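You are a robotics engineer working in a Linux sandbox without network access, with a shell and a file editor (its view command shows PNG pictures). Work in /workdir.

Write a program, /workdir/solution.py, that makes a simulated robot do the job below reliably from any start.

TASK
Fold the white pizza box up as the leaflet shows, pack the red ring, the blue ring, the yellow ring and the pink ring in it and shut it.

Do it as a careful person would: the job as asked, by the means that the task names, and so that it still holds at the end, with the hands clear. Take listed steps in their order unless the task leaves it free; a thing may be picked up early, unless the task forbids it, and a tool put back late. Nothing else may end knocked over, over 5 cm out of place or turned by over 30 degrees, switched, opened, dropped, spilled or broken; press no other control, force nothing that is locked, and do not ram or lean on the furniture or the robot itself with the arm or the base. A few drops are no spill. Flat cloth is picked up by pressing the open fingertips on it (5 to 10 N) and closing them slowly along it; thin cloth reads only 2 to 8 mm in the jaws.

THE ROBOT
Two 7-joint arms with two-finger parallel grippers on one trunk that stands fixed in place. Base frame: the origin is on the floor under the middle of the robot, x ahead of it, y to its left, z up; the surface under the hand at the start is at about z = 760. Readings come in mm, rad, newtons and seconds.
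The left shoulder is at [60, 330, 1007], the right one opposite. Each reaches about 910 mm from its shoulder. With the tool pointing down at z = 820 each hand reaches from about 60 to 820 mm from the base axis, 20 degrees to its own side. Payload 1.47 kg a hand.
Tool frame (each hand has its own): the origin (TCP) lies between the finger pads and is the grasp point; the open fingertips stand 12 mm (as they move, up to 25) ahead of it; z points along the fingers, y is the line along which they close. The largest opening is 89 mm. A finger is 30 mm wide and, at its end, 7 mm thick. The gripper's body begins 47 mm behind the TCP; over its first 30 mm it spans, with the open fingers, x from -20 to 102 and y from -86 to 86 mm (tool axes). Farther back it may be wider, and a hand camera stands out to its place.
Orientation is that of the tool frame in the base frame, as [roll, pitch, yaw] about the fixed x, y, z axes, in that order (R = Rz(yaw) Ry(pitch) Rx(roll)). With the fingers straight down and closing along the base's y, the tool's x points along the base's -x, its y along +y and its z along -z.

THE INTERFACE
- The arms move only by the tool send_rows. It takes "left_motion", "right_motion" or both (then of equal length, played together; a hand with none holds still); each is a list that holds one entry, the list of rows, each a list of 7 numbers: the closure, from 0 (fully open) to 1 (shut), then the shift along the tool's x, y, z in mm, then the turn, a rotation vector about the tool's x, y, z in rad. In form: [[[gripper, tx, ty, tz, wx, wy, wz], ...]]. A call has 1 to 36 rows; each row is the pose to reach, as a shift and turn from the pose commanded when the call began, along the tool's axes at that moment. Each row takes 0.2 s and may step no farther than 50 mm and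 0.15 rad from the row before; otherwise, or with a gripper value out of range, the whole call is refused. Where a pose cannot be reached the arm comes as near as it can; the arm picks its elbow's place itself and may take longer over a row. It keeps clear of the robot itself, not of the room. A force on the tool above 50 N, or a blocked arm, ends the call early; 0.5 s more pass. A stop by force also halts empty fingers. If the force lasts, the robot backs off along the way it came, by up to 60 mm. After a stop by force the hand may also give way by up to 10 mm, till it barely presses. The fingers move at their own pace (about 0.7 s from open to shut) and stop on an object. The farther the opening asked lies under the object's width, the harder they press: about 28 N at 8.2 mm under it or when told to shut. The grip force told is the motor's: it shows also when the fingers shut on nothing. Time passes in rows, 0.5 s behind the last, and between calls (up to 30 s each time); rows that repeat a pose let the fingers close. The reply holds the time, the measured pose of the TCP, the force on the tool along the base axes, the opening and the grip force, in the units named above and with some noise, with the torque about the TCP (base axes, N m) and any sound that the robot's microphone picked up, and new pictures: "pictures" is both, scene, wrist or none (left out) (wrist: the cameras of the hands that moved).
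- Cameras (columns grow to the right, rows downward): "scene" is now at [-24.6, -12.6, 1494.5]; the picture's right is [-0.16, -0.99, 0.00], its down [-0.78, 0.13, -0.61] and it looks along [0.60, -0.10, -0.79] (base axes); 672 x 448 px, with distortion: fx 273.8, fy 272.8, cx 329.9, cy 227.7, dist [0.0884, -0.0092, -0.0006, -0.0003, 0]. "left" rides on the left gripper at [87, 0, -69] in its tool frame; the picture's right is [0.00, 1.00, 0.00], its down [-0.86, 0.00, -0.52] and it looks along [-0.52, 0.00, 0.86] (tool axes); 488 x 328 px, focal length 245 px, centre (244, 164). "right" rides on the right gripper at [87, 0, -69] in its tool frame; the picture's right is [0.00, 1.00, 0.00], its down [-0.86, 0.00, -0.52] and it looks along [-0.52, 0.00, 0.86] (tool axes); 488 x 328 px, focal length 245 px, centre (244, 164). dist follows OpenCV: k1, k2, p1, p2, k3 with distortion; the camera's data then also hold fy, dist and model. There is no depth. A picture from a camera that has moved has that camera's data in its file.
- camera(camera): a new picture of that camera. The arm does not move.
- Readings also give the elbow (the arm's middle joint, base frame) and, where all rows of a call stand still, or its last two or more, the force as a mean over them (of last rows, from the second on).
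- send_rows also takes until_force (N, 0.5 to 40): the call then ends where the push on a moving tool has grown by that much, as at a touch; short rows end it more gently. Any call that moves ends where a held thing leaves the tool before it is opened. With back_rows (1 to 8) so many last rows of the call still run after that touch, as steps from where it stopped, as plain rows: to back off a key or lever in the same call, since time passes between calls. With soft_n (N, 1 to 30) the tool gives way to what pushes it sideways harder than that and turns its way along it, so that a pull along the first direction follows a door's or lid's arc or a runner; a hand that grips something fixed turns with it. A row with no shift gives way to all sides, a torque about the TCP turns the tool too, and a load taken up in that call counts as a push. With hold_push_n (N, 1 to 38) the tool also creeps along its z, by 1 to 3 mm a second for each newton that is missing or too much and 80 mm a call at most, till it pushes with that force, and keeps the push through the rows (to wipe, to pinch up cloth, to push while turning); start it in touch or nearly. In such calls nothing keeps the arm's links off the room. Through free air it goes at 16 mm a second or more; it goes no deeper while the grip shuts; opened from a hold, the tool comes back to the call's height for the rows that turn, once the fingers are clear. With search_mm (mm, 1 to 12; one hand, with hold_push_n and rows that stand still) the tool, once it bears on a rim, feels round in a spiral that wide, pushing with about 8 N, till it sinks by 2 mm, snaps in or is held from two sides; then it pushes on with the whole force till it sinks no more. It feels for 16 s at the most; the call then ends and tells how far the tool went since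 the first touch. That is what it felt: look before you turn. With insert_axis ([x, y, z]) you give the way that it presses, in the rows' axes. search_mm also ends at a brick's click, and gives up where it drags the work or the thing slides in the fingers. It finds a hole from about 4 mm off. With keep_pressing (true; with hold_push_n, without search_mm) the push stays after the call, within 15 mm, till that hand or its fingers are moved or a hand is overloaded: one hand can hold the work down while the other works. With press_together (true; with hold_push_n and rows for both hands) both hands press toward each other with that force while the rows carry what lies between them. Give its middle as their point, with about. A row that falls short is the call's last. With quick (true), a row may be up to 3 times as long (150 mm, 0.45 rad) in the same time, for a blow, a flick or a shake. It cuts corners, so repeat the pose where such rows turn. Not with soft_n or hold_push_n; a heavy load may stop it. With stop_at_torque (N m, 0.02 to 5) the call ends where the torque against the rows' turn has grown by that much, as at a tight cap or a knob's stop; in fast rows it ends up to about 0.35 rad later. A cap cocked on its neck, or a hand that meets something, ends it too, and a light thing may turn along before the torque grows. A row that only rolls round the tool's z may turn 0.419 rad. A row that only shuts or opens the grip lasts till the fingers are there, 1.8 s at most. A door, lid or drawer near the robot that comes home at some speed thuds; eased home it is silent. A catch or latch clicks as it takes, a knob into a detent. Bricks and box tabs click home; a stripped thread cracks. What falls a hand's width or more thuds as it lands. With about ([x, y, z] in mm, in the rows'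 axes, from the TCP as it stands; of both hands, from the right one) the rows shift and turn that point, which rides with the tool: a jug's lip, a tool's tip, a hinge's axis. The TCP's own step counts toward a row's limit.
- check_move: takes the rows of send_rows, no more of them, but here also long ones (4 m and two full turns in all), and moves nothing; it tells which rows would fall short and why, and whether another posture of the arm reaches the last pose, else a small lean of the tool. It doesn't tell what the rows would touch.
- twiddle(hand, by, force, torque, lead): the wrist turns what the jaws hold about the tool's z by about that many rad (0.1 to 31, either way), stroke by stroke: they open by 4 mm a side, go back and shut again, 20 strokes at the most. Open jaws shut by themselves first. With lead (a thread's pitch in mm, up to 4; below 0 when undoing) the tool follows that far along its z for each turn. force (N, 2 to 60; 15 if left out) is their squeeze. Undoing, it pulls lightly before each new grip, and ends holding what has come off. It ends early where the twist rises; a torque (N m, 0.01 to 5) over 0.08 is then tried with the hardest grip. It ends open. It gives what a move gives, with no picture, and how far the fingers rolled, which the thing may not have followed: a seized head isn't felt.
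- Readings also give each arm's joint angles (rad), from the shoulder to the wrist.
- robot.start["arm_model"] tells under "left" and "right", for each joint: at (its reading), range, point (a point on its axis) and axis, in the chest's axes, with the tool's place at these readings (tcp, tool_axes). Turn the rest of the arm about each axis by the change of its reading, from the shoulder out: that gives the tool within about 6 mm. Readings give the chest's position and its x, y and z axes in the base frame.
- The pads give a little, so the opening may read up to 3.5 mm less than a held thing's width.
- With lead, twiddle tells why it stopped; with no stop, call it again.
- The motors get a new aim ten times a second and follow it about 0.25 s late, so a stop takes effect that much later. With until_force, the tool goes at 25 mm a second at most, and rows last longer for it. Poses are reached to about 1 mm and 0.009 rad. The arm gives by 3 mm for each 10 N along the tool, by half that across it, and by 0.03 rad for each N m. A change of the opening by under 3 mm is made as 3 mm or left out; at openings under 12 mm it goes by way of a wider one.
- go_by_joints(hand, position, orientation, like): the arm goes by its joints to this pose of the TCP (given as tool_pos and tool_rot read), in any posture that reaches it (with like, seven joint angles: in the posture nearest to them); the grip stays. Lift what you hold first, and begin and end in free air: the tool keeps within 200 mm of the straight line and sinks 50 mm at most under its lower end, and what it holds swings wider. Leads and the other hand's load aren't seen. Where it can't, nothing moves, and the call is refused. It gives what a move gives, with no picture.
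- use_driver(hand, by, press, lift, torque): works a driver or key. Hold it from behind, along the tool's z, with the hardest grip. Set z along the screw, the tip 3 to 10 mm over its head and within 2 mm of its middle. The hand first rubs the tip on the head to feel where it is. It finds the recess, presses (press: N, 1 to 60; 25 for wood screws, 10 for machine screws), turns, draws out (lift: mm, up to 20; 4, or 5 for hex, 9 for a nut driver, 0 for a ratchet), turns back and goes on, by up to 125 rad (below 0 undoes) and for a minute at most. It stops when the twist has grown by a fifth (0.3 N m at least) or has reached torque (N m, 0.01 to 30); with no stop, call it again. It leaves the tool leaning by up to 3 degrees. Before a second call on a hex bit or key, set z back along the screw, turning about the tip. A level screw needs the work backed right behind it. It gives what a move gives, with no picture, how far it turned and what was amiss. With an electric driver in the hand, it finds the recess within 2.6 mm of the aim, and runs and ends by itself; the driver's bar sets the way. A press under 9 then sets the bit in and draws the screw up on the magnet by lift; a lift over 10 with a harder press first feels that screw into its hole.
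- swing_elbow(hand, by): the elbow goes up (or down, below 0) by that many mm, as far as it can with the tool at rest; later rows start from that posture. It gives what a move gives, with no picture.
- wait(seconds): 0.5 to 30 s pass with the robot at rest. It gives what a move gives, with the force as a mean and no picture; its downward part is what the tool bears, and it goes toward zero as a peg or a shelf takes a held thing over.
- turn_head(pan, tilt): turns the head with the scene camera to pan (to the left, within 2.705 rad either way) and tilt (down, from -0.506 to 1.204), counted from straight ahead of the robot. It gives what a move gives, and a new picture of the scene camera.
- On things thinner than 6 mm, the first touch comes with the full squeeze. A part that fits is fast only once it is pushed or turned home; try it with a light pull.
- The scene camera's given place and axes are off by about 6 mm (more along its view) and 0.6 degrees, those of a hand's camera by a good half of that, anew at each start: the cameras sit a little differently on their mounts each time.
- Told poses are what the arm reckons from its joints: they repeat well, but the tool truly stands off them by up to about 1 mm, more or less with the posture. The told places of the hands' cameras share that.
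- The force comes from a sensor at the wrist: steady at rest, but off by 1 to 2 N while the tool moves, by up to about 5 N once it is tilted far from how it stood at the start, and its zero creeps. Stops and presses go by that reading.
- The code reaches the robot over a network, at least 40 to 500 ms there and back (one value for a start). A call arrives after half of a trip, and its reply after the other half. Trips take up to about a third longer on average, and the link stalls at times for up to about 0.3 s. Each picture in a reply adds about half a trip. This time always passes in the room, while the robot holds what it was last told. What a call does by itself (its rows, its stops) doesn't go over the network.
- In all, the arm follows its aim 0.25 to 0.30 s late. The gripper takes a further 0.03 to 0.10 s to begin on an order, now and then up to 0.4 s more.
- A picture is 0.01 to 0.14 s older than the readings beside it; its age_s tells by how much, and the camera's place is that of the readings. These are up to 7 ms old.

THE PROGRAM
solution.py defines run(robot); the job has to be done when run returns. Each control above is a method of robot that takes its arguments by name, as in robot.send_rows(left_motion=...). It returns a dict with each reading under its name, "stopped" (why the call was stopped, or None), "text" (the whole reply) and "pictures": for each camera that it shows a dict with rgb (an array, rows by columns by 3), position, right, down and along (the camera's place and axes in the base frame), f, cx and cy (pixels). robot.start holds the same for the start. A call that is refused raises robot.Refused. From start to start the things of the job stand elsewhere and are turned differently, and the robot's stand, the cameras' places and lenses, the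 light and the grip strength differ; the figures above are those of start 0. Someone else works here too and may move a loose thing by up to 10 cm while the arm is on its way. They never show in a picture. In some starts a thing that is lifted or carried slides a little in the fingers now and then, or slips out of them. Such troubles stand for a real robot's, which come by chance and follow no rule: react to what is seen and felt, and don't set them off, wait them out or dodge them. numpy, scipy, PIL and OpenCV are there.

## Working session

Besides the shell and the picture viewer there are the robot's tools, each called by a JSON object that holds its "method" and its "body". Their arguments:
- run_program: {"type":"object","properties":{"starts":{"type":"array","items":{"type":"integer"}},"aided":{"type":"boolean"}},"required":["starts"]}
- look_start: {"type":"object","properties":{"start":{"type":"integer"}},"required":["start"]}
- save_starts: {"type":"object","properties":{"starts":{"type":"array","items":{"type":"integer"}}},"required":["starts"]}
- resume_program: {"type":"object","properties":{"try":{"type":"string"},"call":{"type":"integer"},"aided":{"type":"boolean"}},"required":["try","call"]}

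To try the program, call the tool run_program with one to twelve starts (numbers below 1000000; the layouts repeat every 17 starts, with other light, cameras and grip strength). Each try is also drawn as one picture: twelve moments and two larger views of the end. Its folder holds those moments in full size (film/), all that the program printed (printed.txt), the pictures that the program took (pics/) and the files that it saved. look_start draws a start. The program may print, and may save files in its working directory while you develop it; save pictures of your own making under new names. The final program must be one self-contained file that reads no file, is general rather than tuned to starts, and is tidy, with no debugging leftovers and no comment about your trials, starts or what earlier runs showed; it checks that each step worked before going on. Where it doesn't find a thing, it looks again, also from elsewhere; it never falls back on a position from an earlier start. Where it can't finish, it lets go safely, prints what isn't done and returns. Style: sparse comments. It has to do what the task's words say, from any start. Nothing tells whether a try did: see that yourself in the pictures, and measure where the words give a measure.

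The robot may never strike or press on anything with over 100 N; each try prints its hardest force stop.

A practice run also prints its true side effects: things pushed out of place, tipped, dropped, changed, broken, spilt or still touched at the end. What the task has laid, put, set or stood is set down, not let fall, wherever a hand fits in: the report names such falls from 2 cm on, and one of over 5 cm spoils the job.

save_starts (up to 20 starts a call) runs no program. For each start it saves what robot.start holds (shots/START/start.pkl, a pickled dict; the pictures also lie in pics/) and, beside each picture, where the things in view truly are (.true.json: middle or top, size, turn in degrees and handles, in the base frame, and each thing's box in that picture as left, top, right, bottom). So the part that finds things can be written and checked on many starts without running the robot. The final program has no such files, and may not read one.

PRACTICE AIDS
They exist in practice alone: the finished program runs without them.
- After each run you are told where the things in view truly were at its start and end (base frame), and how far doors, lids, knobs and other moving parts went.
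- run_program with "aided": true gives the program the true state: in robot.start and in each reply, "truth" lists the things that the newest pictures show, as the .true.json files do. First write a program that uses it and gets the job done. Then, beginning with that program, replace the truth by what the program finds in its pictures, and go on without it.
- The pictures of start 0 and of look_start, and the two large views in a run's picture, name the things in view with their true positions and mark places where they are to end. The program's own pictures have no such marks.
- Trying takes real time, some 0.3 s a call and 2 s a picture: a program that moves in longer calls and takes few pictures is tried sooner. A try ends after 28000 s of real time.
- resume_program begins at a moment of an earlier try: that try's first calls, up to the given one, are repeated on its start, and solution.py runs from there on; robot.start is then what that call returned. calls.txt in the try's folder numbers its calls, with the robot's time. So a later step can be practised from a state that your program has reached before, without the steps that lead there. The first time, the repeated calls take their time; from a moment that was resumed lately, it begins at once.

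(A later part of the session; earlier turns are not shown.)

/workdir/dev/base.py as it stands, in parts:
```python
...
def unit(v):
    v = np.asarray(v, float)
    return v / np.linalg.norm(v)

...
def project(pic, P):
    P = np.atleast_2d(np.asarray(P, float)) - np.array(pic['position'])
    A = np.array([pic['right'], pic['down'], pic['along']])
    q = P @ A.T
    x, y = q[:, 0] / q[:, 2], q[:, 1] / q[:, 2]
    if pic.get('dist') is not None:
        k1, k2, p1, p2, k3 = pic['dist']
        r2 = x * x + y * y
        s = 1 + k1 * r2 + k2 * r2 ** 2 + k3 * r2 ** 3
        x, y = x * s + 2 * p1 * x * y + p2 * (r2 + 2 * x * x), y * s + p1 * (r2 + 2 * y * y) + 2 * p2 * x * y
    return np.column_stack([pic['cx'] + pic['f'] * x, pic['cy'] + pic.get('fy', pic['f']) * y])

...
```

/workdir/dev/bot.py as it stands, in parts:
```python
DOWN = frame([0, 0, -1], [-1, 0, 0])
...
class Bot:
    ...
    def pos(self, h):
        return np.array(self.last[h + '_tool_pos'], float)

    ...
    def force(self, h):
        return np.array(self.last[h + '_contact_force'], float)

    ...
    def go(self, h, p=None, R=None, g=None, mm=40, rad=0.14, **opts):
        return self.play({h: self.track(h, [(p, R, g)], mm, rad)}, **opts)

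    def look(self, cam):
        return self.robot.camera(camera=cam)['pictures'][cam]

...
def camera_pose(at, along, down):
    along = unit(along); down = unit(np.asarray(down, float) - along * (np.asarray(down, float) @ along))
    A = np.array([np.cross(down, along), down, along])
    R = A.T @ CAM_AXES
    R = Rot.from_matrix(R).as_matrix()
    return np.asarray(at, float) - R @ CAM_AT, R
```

View /workdir/dev/v.png

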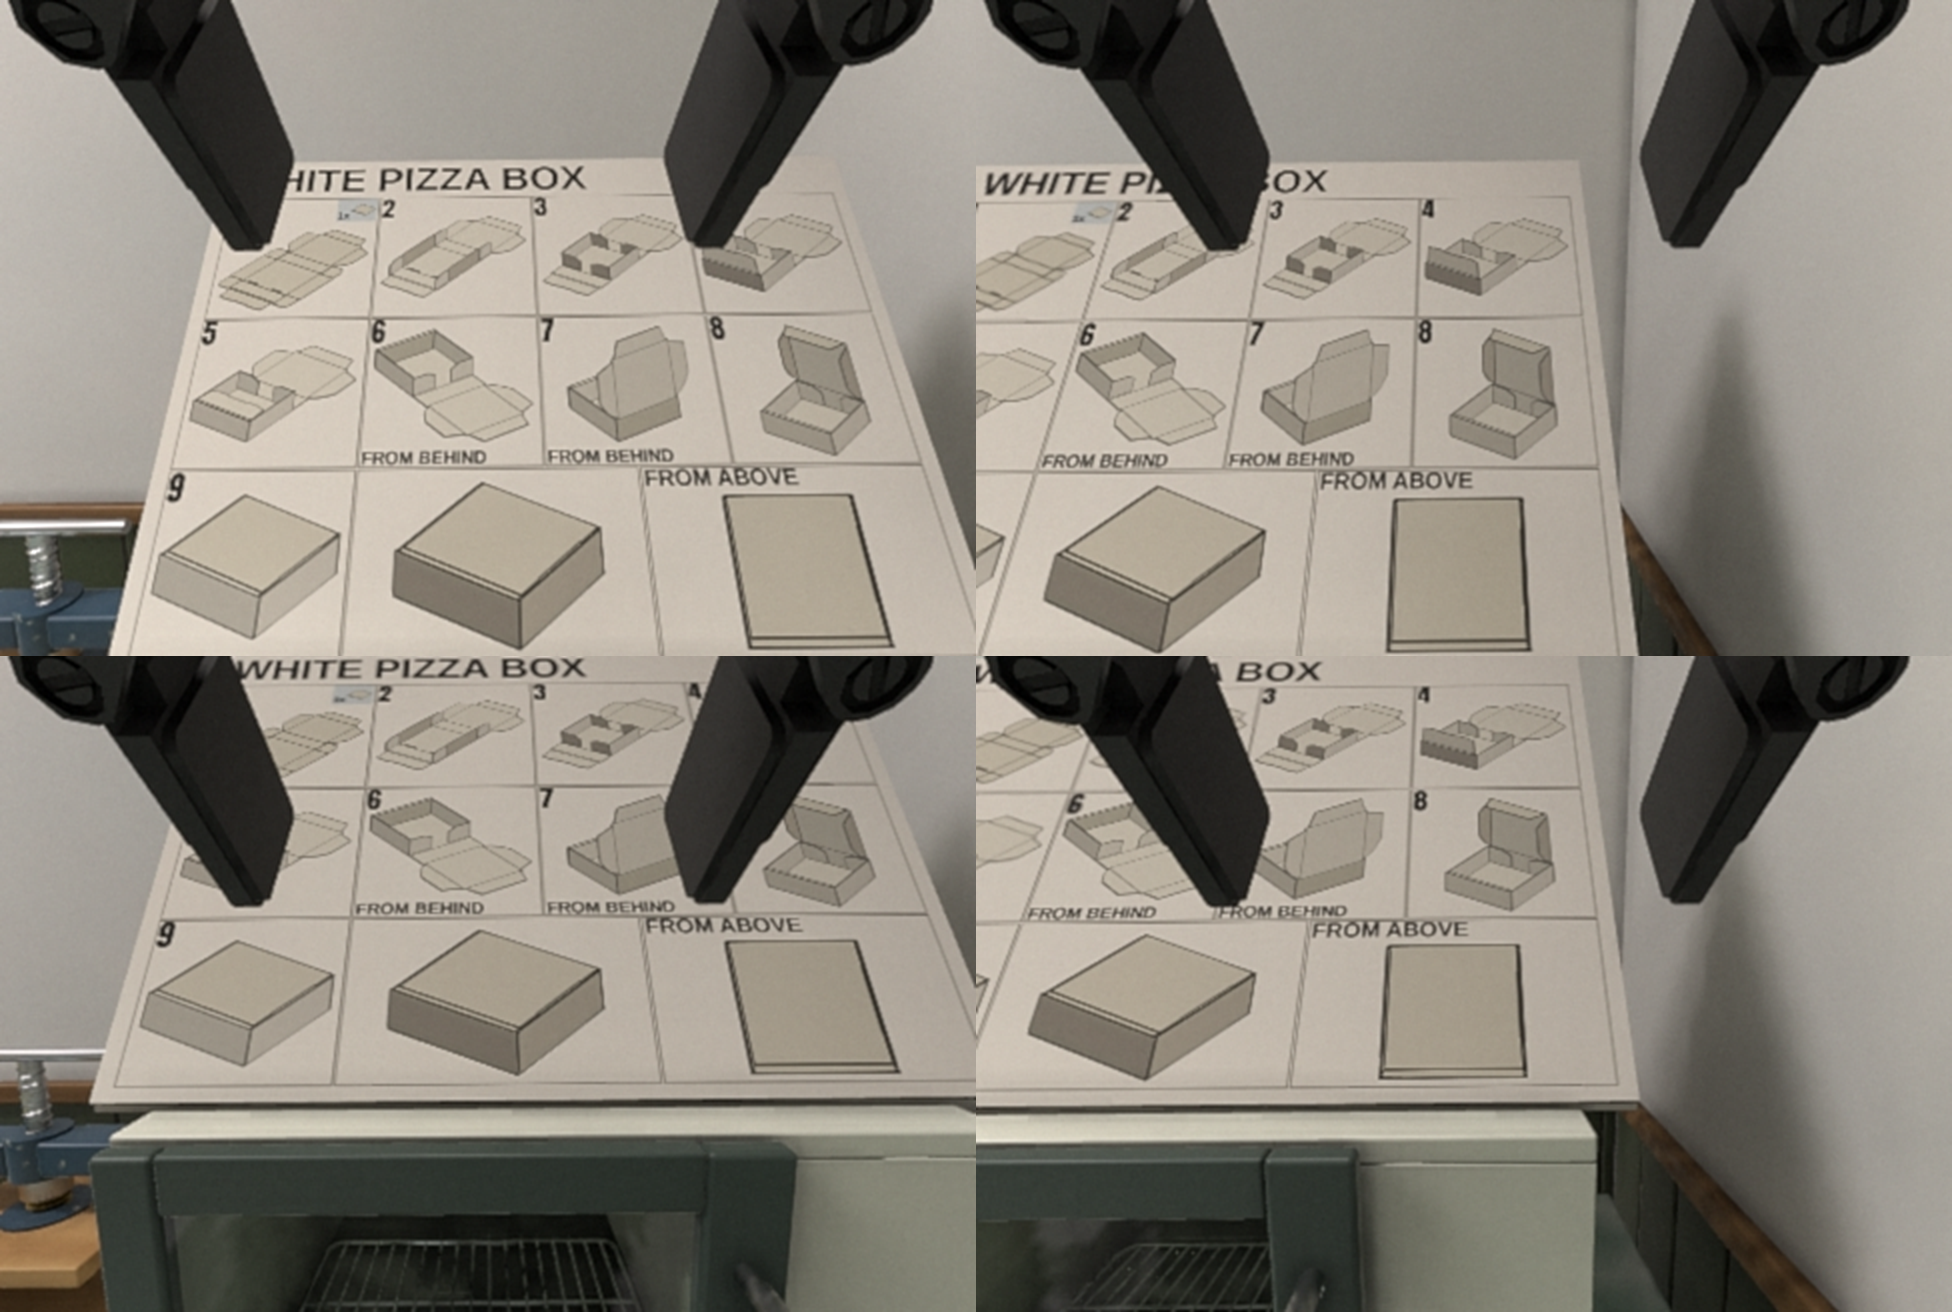

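```bash
cd /workdir; python3 -c "
from PIL import Image
d='runs/002_start0/pics/'
W=Image.new('RGB',(976*2,656*2))
for k,n in enumerate(['010','011','012','014']):
    W.paste(Image.open(d+n+'_left.png').resize((976,656),Image.LANCZOS),(976*(k%2),656*(k//2)))
W.save('dev/v.png')
"
```

```text
(no output)
```

View /workdir/dev/v.png

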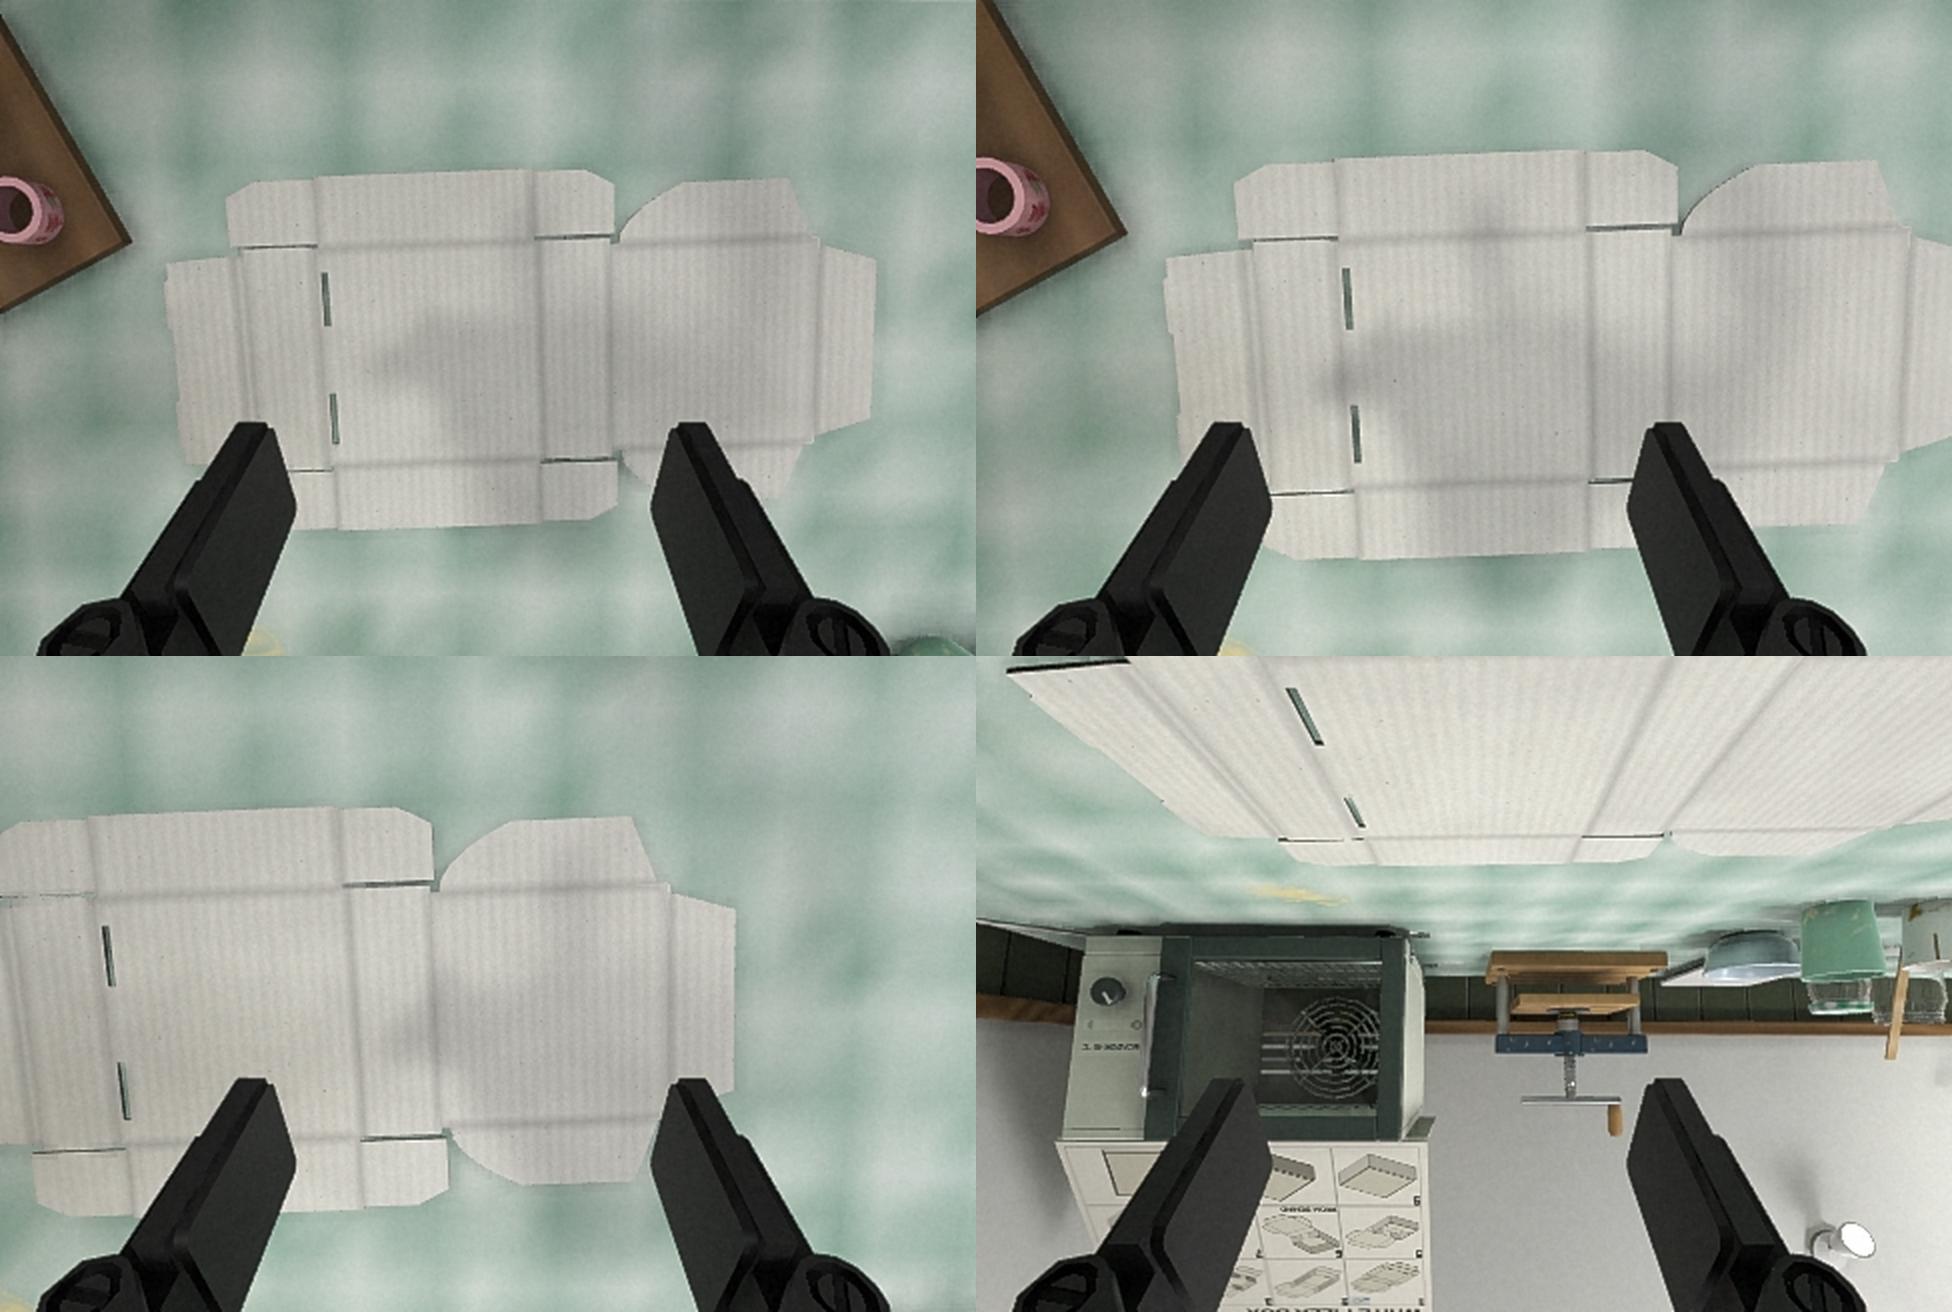

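```bash
cd /workdir; cat > dev/util.py <<'EOF'
import sys, json, pickle
sys.path.insert(0,'/workdir/dev')
from base import *
from PIL import Image
def load(path):
    path=path.replace('.png','')
    p=json.load(open(path+'.json'))
    p['rgb']=np.array(Image.open(path+'.png').convert('RGB'))
    for k in ('position','right','down','along'): p[k]=np.array(p[k],float)
    return p
def rectify(pic,c,yaw,z,ur,vr,s):
    us=np.arange(ur[0],ur[1],1/s); vs=np.arange(vr[0],vr[1],1/s)
    V,U=np.meshgrid(vs,us)
    ca,sa=np.cos(yaw),np.sin(yaw)
    P=np.column_stack([(c[0]+ca*U-sa*V).ravel(),(c[1]+sa*U+ca*V).ravel(),np.full(U.size,z)])
    uv=project(pic,P).astype(np.float32).reshape(*U.shape,2)
    return cv2.remap(pic['rgb'],uv[...,0],uv[...,1],cv2.INTER_CUBIC)
EOF
python3 -c "
import sys; sys.path.insert(0,'dev')
from util import *
p=load('runs/002_start0/pics/010_left')
im=rectify(p,(594,87),np.radians(2.1),762,(-140,140),(-200,330),3.6)
for v in range(-200,330,10):
    x=int((v+200)*3.6); cv2.line(im,(x,0),(x,12 if v%50 else 1100),(255,0,0),1)
    if v%50==0: cv2.putText(im,str(v),(x+2,28),0,0.6,(255,0,0),1)
for u in range(-140,140,10):
    y=int((u+140)*3.6); cv2.line(im,(0,y),(12 if u%50 else 2000,y),(255,0,0),1)
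    if u%50==0: cv2.putText(im,str(u),(14,y-2),0,0.6,(255,0,0),1)
Image.fromarray(im).save('dev/v.png')
"; cat runs/002_start0/pics/010_left.json; python3 - <<'EOF'
import ast
t=ast.literal_eval(open('/workdir/runs/002_start0/printed.txt').readline())
for x in t: print(x)
EOF
```

```text
{"position": [542.3, 121.1, 1097.5], "right": [0.0006, 1.0, -0.0009], "down": [0.9957, -0.0006, 0.0918], "along": [0.0918, -0.0009, -0.9957], "f": 244.6, "cx": 244.0, "cy": 164.0, "age_s": 0.036}{'name': 'white pizza box', 'centre': [594.0, 87.0, 761.0], 'size': [153.0, 153.0, 3.0], 'yaw': 2.0, 'tilt': 0, 'foot_top_z': [760.0, 763.0]}
{'name': 'red ring', 'centre': [462.0, -287.0, 780.0], 'size': [40.0, 40.0, 16.0], 'yaw': 28.0, 'tilt': 0, 'foot_top_z': [772.0, 788.0]}
{'name': 'white pizza box inside', 'top': [594.0, 88.0, 763.0], 'size': [126.0, 116.0], 'yaw': 2.0}
{'name': 'blue ring', 'centre': [537.0, -248.0, 780.0], 'size': [40.0, 40.0, 16.0], 'yaw': 28.0, 'tilt': 0, 'foot_top_z': [772.0, 788.0]}
{'name': 'yellow ring', 'centre': [423.0, -212.0, 780.0], 'size': [40.0, 40.0, 16.0], 'yaw': 28.0, 'tilt': 0, 'foot_top_z': [772.0, 788.0]}
{'name': 'pink ring', 'centre': [498.0, -173.0, 780.0], 'size': [40.0, 40.0, 16.0], 'yaw': 28.0, 'tilt': 0, 'foot_top_z': [772.0, 788.0]}
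{'name': 'napkin ring board', 'centre': [480.0, -230.0, 766.0], 'size': [170.0, 170.0, 12.0], 'yaw': 28.0, 'tilt': 0, 'foot_top_z': [760.0, 772.0]}
{'name': 'white pizza box left side', 'centre': [493.0, 83.0, 761.0], 'moves': 'turns', 'axis': [-0.04, 1.0, 0.0], 'pivot': [517.0, 84.0, 761.0], 'now': 0.0, 'shut_open': [90.0, 0.0]}
{'name': 'white pizza box left front ear', 'centre': [497.0, -20.0, 761.0], 'handles': [[508.0, -42.0, 761.0]], 'moves': 'turns', 'axis': [-1.0, -0.04, 0.0], 'pivot': [495.0, 10.0, 761.0], 'now': -0.0, 'shut_open': [90.0, 0.0]}
{'name': 'white pizza box left back ear', 'centre': [489.0, 183.0, 761.0], 'handles': [[498.0, 204.0, 761.0]], 'moves': 'turns', 'axis': [1.0, 0.04, 0.0], 'pivot': [490.0, 156.0, 761.0], 'now': 0.0, 'shut_open': [90.0, 0.0]}
{'name': 'white pizza box inner wall', 'centre': [600.0, -68.0, 761.0], 'handles': [[600.0, -84.0, 761.0]], 'moves': 'turns', 'axis': [-1.0, -0.04, 0.0], 'pivot': [599.0, -45.0, 761.0], 'now': -0.0, 'shut_open': [90.0, 0.0]}
{'name': 'white pizza box wall top', 'centre': [599.0, -41.0, 761.0], 'moves': 'turns', 'axis': [-1.0, -0.04, 0.0], 'pivot': [599.0, -38.0, 761.0], 'now': -0.0, 'shut_open': [90.0, 0.0]}
{'name': 'white pizza box front wall', 'centre': [598.0, -14.0, 761.0], 'moves': 'turns', 'axis': [-1.0, -0.04, 0.0], 'pivot': [597.0, 10.0, 761.0], 'now': -0.0, 'shut_open': [90.0, 0.0]}
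{'name': 'white pizza box back wall', 'centre': [590.0, 187.0, 761.0], 'moves': 'turns', 'axis': [1.0, 0.04, 0.0], 'pivot': [591.0, 163.0, 761.0], 'now': -0.0, 'shut_open': [90.0, 0.0]}
{'name': 'white pizza box left lid wing', 'centre': [496.0, 282.0, 761.0], 'handles': [[481.0, 293.0, 761.0]], 'moves': 'turns', 'axis': [-0.04, 1.0, 0.0], 'pivot': [514.0, 280.0, 761.0], 'now': 0.0, 'shut_open': [90.0, 0.0]}
```

View /workdir/dev/v.png

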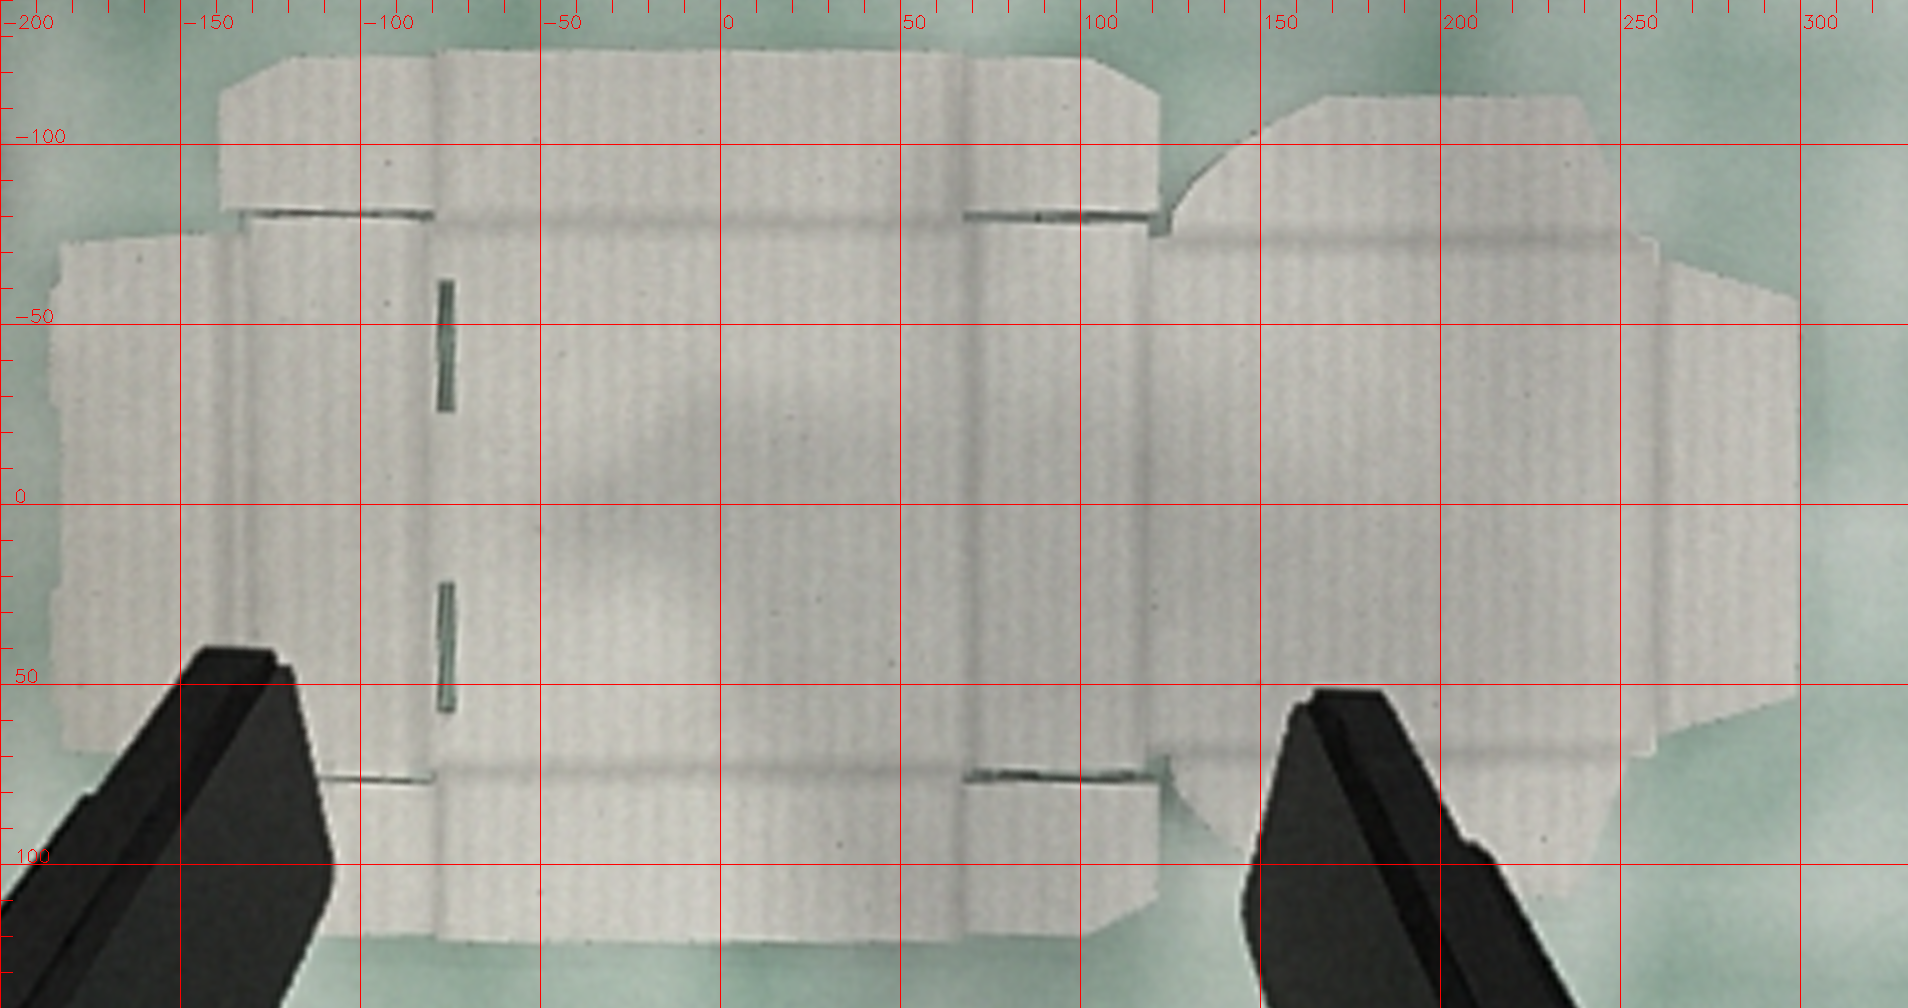

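```bash
cd /workdir
cat > dev/t2.py <<'EOF'

LOG=open('log.txt','w')
def log(*a):
    print(*[np.round(x,2) if isinstance(x,(np.ndarray,float)) else x for x in a],file=LOG,flush=True)
def rx(a): return Rot.from_rotvec([np.radians(a),0,0]).as_matrix()
def ry(a): return Rot.from_rotvec([0,np.radians(a),0]).as_matrix()
def rz(a): return Rot.from_rotvec([0,0,np.radians(a)]).as_matrix()
def run(robot):
    b = Bot(robot)
    p,R = camera_pose((500,-140,930),[0,1,0],[0,0,1])
    b.go('left',(500,80,950),DOWN,g=1)
    b.go('right',(500,-150,1000))
    r=b.go('right',p,R,pictures='wrist')
    log(r['text'])
    b.go('left',(500,80,950),rz(90)@DOWN,g=1,pictures='both'); b.look('right')
    b.go('left',g=0.7); b.look('right')
    b.go('left',g=0.); b.look('right')
    b.go('left',(500,80,950),DOWN,g=1)
    b.go('left',(480,460,900),DOWN,g=1)
    for g in (1,0.9,0.8,0.7,0.6,0.5,0.4,0.3,0.2,0.1,0):
        b.go('left',(480,460,795),DOWN,g=g)
        b.go('left',g=g)
        r=b.go('left',(480,460,765),mm=2,until_force=3)
        log('g',g,r['left_opening'],b.pos('left'),b.force('left'),r['stopped'])
        b.go('left',(480,460,795))
    for name,f,angs in (('rx',rx,(-50,-35,-20,-10,10,20,35)),('ry',ry,(-30,-20,-10,10,20,30,45))):
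        for a in angs:
            b.go('left',(480,460,800),f(a)@DOWN,g=1)
            b.go('left',g=1)
            r=b.go('left',(480,460,765),mm=2,until_force=3)
            log(name,a,b.pos('left'),b.force('left'),r['left_moment'],r['stopped'])
            b.go('left',(480,460,800))
    log(r['text'])
EOF
cat dev/base.py dev/bot.py dev/t2.py > solution.py
```

```text
(no output)
```

{"method": "run_program", "body": {"starts": [0], "aided": true}}

```text
start 0: the program ran to its end; ended at 148 s after 111 calls; force stops 0; side effects: none; picture: runs/003_start0/film.png
truly, at the start (base frame, mm): white pizza box middle [594.0, 87.0, 761.0], turned 2.0 degrees; red ring middle [462.0, -287.0, 780.0], turned 28.0 degrees; white pizza box inside top [594.0, 88.0, 763.0], turned 2.0 degrees; blue ring middle [537.0, -248.0, 780.0], turned 28.0 degrees; yellow ring middle [423.0, -212.0, 780.0], turned 28.0 degrees; pink ring middle [498.0, -173.0, 780.0], turned 28.0 degrees; napkin ring board middle [480.0, -230.0, 766.0], turned 28.0 degrees; white pizza box left side middle [493.0, 83.0, 761.0], turned to 0.0 degrees (shut 90.0, open 0.0); white pizza box left front ear middle [497.0, -20.0, 761.0], turned to -0.0 degrees (shut 90.0, open 0.0); white pizza box left back ear middle [489.0, 183.0, 761.0], turned to 0.0 degrees (shut 90.0, open 0.0); white pizza box inner wall middle [600.0, -68.0, 761.0], turned to -0.0 degrees (shut 90.0, open 0.0); white pizza box wall top middle [599.0, -41.0, 761.0], turned to -0.0 degrees (shut 90.0, open 0.0); white pizza box front wall middle [598.0, -14.0, 761.0], turned to -0.0 degrees (shut 90.0, open 0.0); white pizza box back wall middle [590.0, 187.0, 761.0], turned to -0.0 degrees (shut 90.0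, open 0.0); white pizza box left lid wing middle [496.0, 282.0, 761.0], turned to 0.0 degrees (shut 90.0, open 0.0)
truly, at the end (base frame, mm): white pizza box middle [594.0, 87.0, 761.0], turned 2.0 degrees; red ring middle [462.0, -287.0, 780.0], turned 28.0 degrees; white pizza box inside top [594.0, 88.0, 763.0], turned 2.0 degrees; blue ring middle [537.0, -248.0, 780.0], turned 28.0 degrees; yellow ring middle [423.0, -212.0, 780.0], turned 28.0 degrees; pink ring middle [498.0, -173.0, 780.0], turned 28.0 degrees; white pizza box lid flap middle [582.0, 374.0, 761.0], turned to 0.0 degrees (shut 90.0, open 0.0); white pizza box left lid wing middle [496.0, 282.0, 761.0], turned to 0.0 degrees (shut 90.0, open 0.0); white pizza box lid middle [586.0, 283.0, 761.0], turned to -0.0 degrees (shut 90.0, open 0.0); white pizza box left front ear middle [497.0, -20.0, 761.0], turned to -0.0 degrees (shut 90.0, open 0.0); napkin ring board middle [480.0, -230.0, 766.0], turned 28.0 degrees; white pizza box inner wall middle [600.0, -68.0, 761.0], turned to -0.0 degrees (shut 90.0, open 0.0); white pizza box wall top middle [599.0, -41.0, 761.0], turned to -0.0 degrees (shut 90.0, open 0.0); white pizza box right lid wing middle [676.0, 289.0, 761.0], turned to 0.0 degrees (shut 90.0, open 0.0); white pizza box front wall middle [598.0, -14.0, 761.0], turned to -0.0 degrees (shut 90.0, open 0.0); white pizza box left back ear middle [489.0, 183.0, 761.0], turned to 0.0 degrees (shut 90.0, open 0.0)
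truly, parts that move: white pizza box left side turns from 90 (shut) to 0 (open) degrees: 0 at the start, 0 to 0 on the way, 0 at the end; white pizza box left front ear turns from 90 (shut) to 0 (open) degrees: -0 at the start, -0 to -0 on the way, -0 at the end; white pizza box left back ear turns from 90 (shut) to 0 (open) degrees: 0 at the start, 0 to 0 on the way, 0 at the end; white pizza box inner wall turns from 90 (shut) to 0 (open) degrees: -0 at the start, -0 to -0 on the way, -0 at the end; white pizza box wall top turns from 90 (shut) to 0 (open) degrees: -0 at the start, -0 to -0 on the way, -0 at the end; white pizza box front wall turns from 90 (shut) to 0 (open) degrees: -0 at the start, -0 to -0 on the way, -0 at the end; white pizza box back wall turns from 90 (shut) to 0 (open) degrees: -0 at the start, -0 to -0 on the way, -0 at the end; white pizza box left lid wing turns from 90 (shut) to 0 (open) degrees: 0 at the start, 0 to 0 on the way, 0 at the end
```

```bash
cd /workdir; d=$(ls -d runs/* | tail -1); ls $d $d/pics | tr '\n' ' '; cat $d/log.txt | cut -c1-260
```

```text
runs/003_start0: calls.txt film film.png log.txt pics printed.txt solution.py  runs/003_start0/pics: 000_left.json 000_left.png 000_right.json 000_right.png 000_scene.json 000_scene.png 003_right.json 003_right.png 005_left.json 005_left.png 005_scene.json 005_scene.png 006_right.json 006_right.png 008_right.json 008_right.png 010_right.json 010_right.png t: 5.1
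left_tool_pos: [499.8, 78.6, 949.9]
left_tool_rot: [-3.138, -0.002, 3.14]
left_contact_force: [0.0, 0.1, -0.1]
left_moment: [0.0, 0.01, 0.0]
left_opening: 0.0
left_grasp_force: 20.3
left_joint angles: [0.714, 0.14, -0.206, 1.927, 0.035, 1.079, -2.651]
left_elbow: [136.0, 278.1, 1289.9]
right_tool_pos: [502.8, -118.1, 990.0]
right_tool_rot: [2.971, 0.281, -2.733]
right_contact_force: [-0.3, 0.2, 0.2]
right_moment: [-0.04, -0.03, -0.01]
right_opening: 88.7
right_grasp_force: 0.1
right_joint angles: [1.522, -0.291, -1.07, 2.213, -0.127, 0.787, -3.065]
right_elbow: [103.2, -391.9, 1295.1]
right joints allow a turn about the tool's z of: [6.283, -0.524]
the right forearm leant on something, up to 40 N
chest position: [0.0, 0.1, 1007.0]
chest axes: [[1.0, 0.0001, -0.0001], [-0.0001, 1.0, -0.0003], [0.0001, 0.0003, 1.0]]
head pan, tilt: [-0.161, 0.913]
hardest press of base, trunk or arm so far: 37 N
stops so far: 1
stopped in row 6 (right hand): the arm was blocked (forearm on something outside); the commanded pose is now the measured one
g 1 0.0 [480.7 459.3 784.7] [ 0.  -0.2  0.9] stopped in row 6 (left hand): the force on the tool changed by as much as was asked; the commanded pose now lies on the row's line, as far along as the tool got
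g 0.9 9.6 [480.1 460.3 785.5] [0.1 0.  1.4] stopped in row 7 (left hand): the force on the tool changed by as much as was asked; the commanded pose now lies on the row's line, as far along as the tool got
g 0.8 17.7 [479.5 459.8 785.6] [0.  0.  0.6] stopped in row 7 (left hand): the force on the tool changed by as much as was asked; the commanded pose now lies on the row's line, as far along as the tool got
g 0.7 26.7 [480.7 459.7 785.6] [-0.1  0.6  0.7] stopped in row 7 (left hand): the force on the tool changed by as much as was asked; the commanded pose now lies on the row's line, as far along as the tool got
g 0.6 35.7 [480.  460.  784.7] [ 0.3 -0.2  0.3] stopped in row 7 (left hand): the force on the tool changed by as much as was asked; the commanded pose now lies on the row's line, as far along as the tool got
g 0.5 44.7 [479.3 460.1 783.9] [0.  0.  0.1] stopped in row 7 (left hand): the force on the tool changed by as much as was asked; the commanded pose now lies on the row's line, as far along as the tool got
g 0.4 53.9 [480.4 460.4 782.5] [-0.5  0.   0.5] stopped in row 8 (left hand): the force on the tool changed by as much as was asked; the commanded pose now lies on the row's line, as far along as the tool got
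g 0.3 62.1 [480.2 459.4 781. ] [0.  0.6 0.6] stopped in row 9 (left hand): the force on the tool changed by as much as was asked; the commanded pose now lies on the row's line, as far along as the tool got
g 0.2 70.8 [480.1 460.4 778.8] [-0.3  0.2  0.6] stopped in row 10 (left hand): the force on the tool changed by as much as was asked; the commanded pose now lies on the row's line, as far along as the tool got
g 0.1 80.0 [480.  459.4 776. ] [-0.2  0.2 -0.1] stopped in row 12 (left hand): the force on the tool changed by as much as was asked; the commanded pose now lies on the row's line, as far along as the tool got
g 0 88.7 [479.8 460.5 772.8] [ 0.1 -0.1  0.7] stopped in row 13 (left hand): the force on the tool changed by as much as was asked; the commanded pose now lies on the row's line, as far along as the tool got
rx -50 [479.9 459.7 781.2] [-0.3  0.4  0.3] [-0.08, 0.02, -0.01] stopped in row 12 (left hand): the force on the tool changed by as much as was asked; the commanded pose now lies on the row's line, as far along as the tool got
rx -35 [480.1 460.4 783.2] [-0.1  0.   0.7] [-0.04, 0.02, 0.01] stopped in row 11 (left hand): the force on the tool changed by as much as was asked; the commanded pose now lies on the row's line, as far along as the tool got
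rx -20 [480.4 460.  784.9] [-0.4  0.3  0.6] [-0.07, -0.03, 0.02] stopped in row 10 (left hand): the force on the tool changed by as much as was asked; the commanded pose now lies on the row's line, as far along as the tool got
rx -10 [479.8 459.8 785.2] [0.3 0.  0.5] [-0.02, 0.0, 0.0] stopped in row 9 (left hand): the force on the tool changed by as much as was asked; the commanded pose now lies on the row's line, as far along as the tool got
rx 10 [479.6 459.9 785.3] [0.1 0.  0.4] [-0.02, 0.03, 0.02] stopped in row 10 (left hand): the force on the tool changed by as much as was asked; the commanded pose now lies on the row's line, as far along as the tool got
rx 20 [480.5 460.1 785.1] [-0.1 -0.2  0.3] [0.01, 0.03, 0.01] stopped in row 10 (left hand): the force on the tool changed by as much as was asked; the commanded pose now lies on the row's line, as far along as the tool got
rx 35 [480.  460.3 783.4] [0.4 0.3 0.8] [-0.09, 0.04, 0.02] stopped in row 11 (left hand): the force on the tool changed by as much as was asked; the commanded pose now lies on the row's line, as far along as the tool got
ry -30 [480.3 459.9 789.2] [-0.2  0.3  0.3] [-0.05, 0.0, -0.02] stopped in row 8 (left hand): the force on the tool changed by as much as was asked; the commanded pose now lies on the row's line, as far along as the tool got
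ry -20 [479.3 459.6 788.6] [0.2 0.  0.4] [-0.03, 0.07, -0.01] stopped in row 8 (left hand): the force on the tool changed by as much as was asked; the commanded pose now lies on the row's line, as far along as the tool got
ry -10 [480.  459.8 787.1] [0.3 0.1 0.2] [0.01, 0.06, 0.0] stopped in row 9 (left hand): the force on the tool changed by as much as was asked; the commanded pose now lies on the row's line, as far along as the tool got
ry 10 [480.5 460.  787.4] [ 0.  -0.1  0.1] [-0.01, 0.01, 0.01] stopped in row 9 (left hand): the force on the tool changed by as much as was asked; the commanded pose now lies on the row's line, as far along as the tool got
ry 20 [480.1 460.5 788.6] [ 0.   0.  -0.2] [-0.01, 0.07, 0.01] stopped in row 8 (left hand): the force on the tool changed by as much as was asked; the commanded pose now lies on the row's line, as far along as the tool got
ry 30 [479.9 460.1 789.2] [0.1 0.2 0.2] [-0.04, 0.02, 0.04] stopped in row 8 (left hand): the force on the tool changed by as much as was asked; the commanded pose now lies on the row's line, as far along as the tool got
ry 45 [479.5 460.1 788.6] [0.8 0.1 0.3] [-0.01, 0.08, 0.03] stopped in row 8 (left hand): the force on the tool changed by as much as was asked; the commanded pose now lies on the row's line, as far along as the tool got
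t: 146.6
left_tool_pos: [479.5, 460.1, 788.6]
left_tool_rot: [-3.138, -0.783, 3.136]
left_contact_force: [0.8, 0.1, 0.3]
left_moment: [-0.01, 0.08, 0.03]
left_opening: 0.0
left_grasp_force: 22.2
left_joint angles: [2.187, -1.227, -1.957, 1.428, -0.894, 2.004, -2.786]
left_elbow: [262.9, 533.1, 1086.8]
right_tool_pos: [503.0, -117.8, 990.6]
right_tool_rot: [2.969, 0.281, -2.737]
right_contact_force: [-0.2, 0.6, 0.1]
right_moment: [-0.1, -0.02, -0.03]
right_opening: 88.7
right_grasp_force: 0.0
right_joint angles: [1.518, -0.29, -1.068, 2.213, -0.124, 0.785, -3.065]
right_elbow: [103.2, -391.9, 1295.1]
left joints allow a turn about the tool's z of: [0.349, -6.283]
chest position: [-0.1, -0.1, 1007.0]
chest axes: [[1.0, 0.0, 0.0], [0.0, 1.0, 0.0], [0.0, 0.0, 1.0]]
head pan, tilt: [-0.161, 0.913]
hardest press of base, trunk or arm so far: 37 N
stops so far: 1
stopped in row 8 (left hand): the force on the tool changed by as much as was asked; the commanded pose now lies on the row's line, as far along as the tool got
```

```bash
cd /workdir; python3 -c "
from PIL import Image
d='runs/003_start0/pics/'
W=Image.new('RGB',(732*2,492*2))
for k,n in enumerate(['003_right','006_right','010_right','005_left']):
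    W.paste(Image.open(d+n+'.png').resize((732,492),Image.LANCZOS),(732*(k%2),492*(k//2)))
W.save('dev/v.png')
"; ls runs/003_start0/film
```

```text
00_0s.png
01_8s.png
02_27s.png
03_39s.png
04_51s.png
05_62s.png
06_80s.png
07_90s.png
08_101s.png
09_114s.png
10_137s.png
11_148s.png
```

View /workdir/dev/v.png

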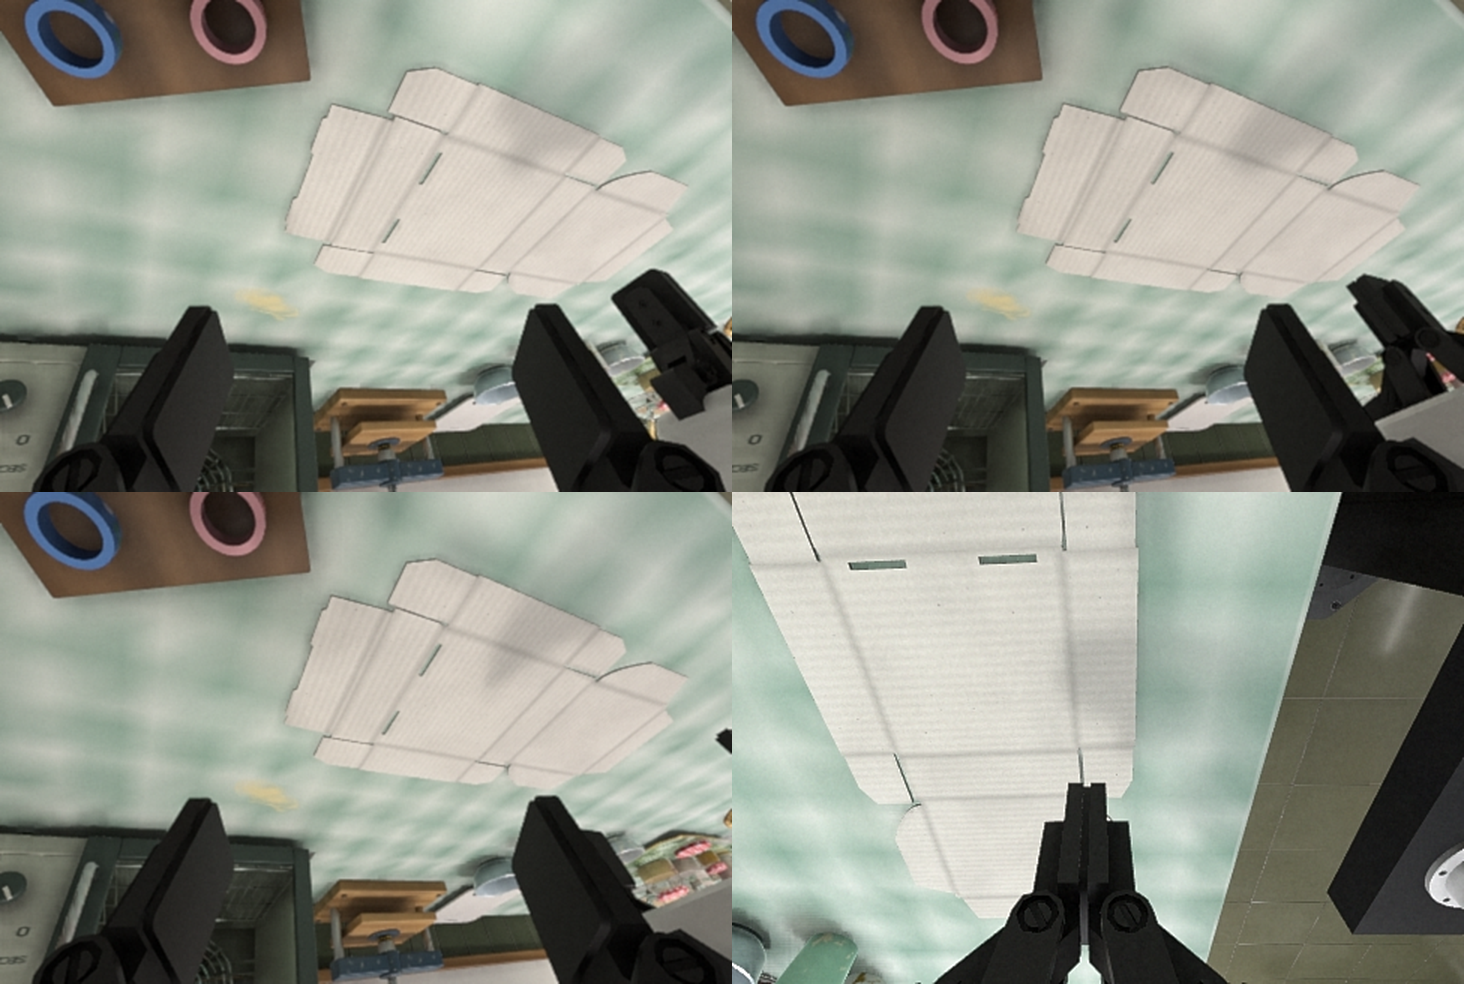

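```bash
cd /workdir
python3 - <<'EOF'
import sys; sys.path.insert(0,'/workdir/dev')
from util import *
np.set_printoptions(suppress=True,precision=3,linewidth=150)
for st in (0,5):
  s=pickle.load(open(f'/workdir/shots/{st}/start.pkl','rb'))
  for h in ('left','right'):
    m=s['arm_model'][h]
    P=np.array(m['point']);A=np.array(m['axis']);q=-np.array(m['at'])
    R=np.eye(3);t=np.zeros(3);Ps=[];As=[]
    for i in range(7):
        Ps.append(R@P[i]+t);As.append(R@A[i])
        Ri=Rot.from_rotvec(unit(A[i])*q[i]).as_matrix()
        t=t+R@(P[i]-Ri@P[i]);R=R@Ri
    print(h,np.hstack([np.array(Ps).round(1),np.array(As).round(2)]).tolist(),(R@m['tcp']+t).round(1),(R@np.array(m['tool_axes']).T).round(2).tolist())
EOF
```

```text
left [[60.0, 330.0, 0.0, 0.0, 0.0, -1.0], [60.0, 330.0, 0.0, -0.0, 1.0, 0.0], [59.9, 330.0, 293.0, 0.0, -0.0, -1.0], [112.5, 330.0, 293.0, -0.0, 1.0, -0.0], [34.9, 330.0, 635.5, -0.0, 0.0, -1.0], [34.9, 330.0, 635.5, -0.0, 1.0, 0.0], [-41.0, 330.0, 732.5, -0.0, 0.0, -1.0]] [-41.  330.  882.3] [[-1.0, 0.0, 0.0], [-0.0, -1.0, -0.0], [0.0, -0.0, 1.0]]
right [[60.0, -330.0, 0.0, 0.0, 0.0, 1.0], [60.0, -330.0, 0.0, -0.0, 1.0, 0.0], [60.0, -330.0, 293.0, -0.0, -0.0, 1.0], [112.5, -330.0, 293.0, -0.0, 1.0, -0.0], [35.0, -329.9, 635.5, -0.0, 0.0, 1.0], [35.0, -329.9, 635.5, -0.0, 1.0, -0.0], [-41.1, -330.0, 732.5, 0.0, 0.0, 1.0]] [ -41.1 -329.9  882.3] [[-1.0, 0.0, 0.0], [-0.0, -1.0, 0.0], [0.0, 0.0, 1.0]]
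left [[60.0, 330.0, 0.0, 0.0, 0.0, -1.0], [60.0, 330.0, 0.0, -0.0, 1.0, 0.0], [60.0, 330.0, 293.0, 0.0, 0.0, -1.0], [112.5, 330.0, 293.0, -0.0, 1.0, -0.0], [34.9, 330.0, 635.4, 0.0, -0.0, -1.0], [34.9, 330.0, 635.4, 0.0, 1.0, 0.0], [-41.1, 330.0, 732.4, 0.0, -0.0, -1.0]] [-41.1 330.  882.2] [[-1.0, -0.0, -0.0], [0.0, -1.0, 0.0], [-0.0, 0.0, 1.0]]
right [[60.0, -330.0, 0.0, 0.0, 0.0, 1.0], [60.0, -330.0, 0.0, -0.0, 1.0, 0.0], [60.0, -330.0, 293.0, -0.0, -0.0, 1.0], [112.5, -330.0, 293.0, -0.0, 1.0, -0.0], [35.0, -329.9, 635.4, 0.0, 0.0, 1.0], [35.0, -329.9, 635.4, -0.0, 1.0, -0.0], [-41.1, -329.9, 732.4, 0.0, 0.0, 1.0]] [ -41.1 -329.8  882.2] [[-1.0, 0.0, 0.0], [-0.0, -1.0, 0.0], [0.0, 0.0, 1.0]]
```

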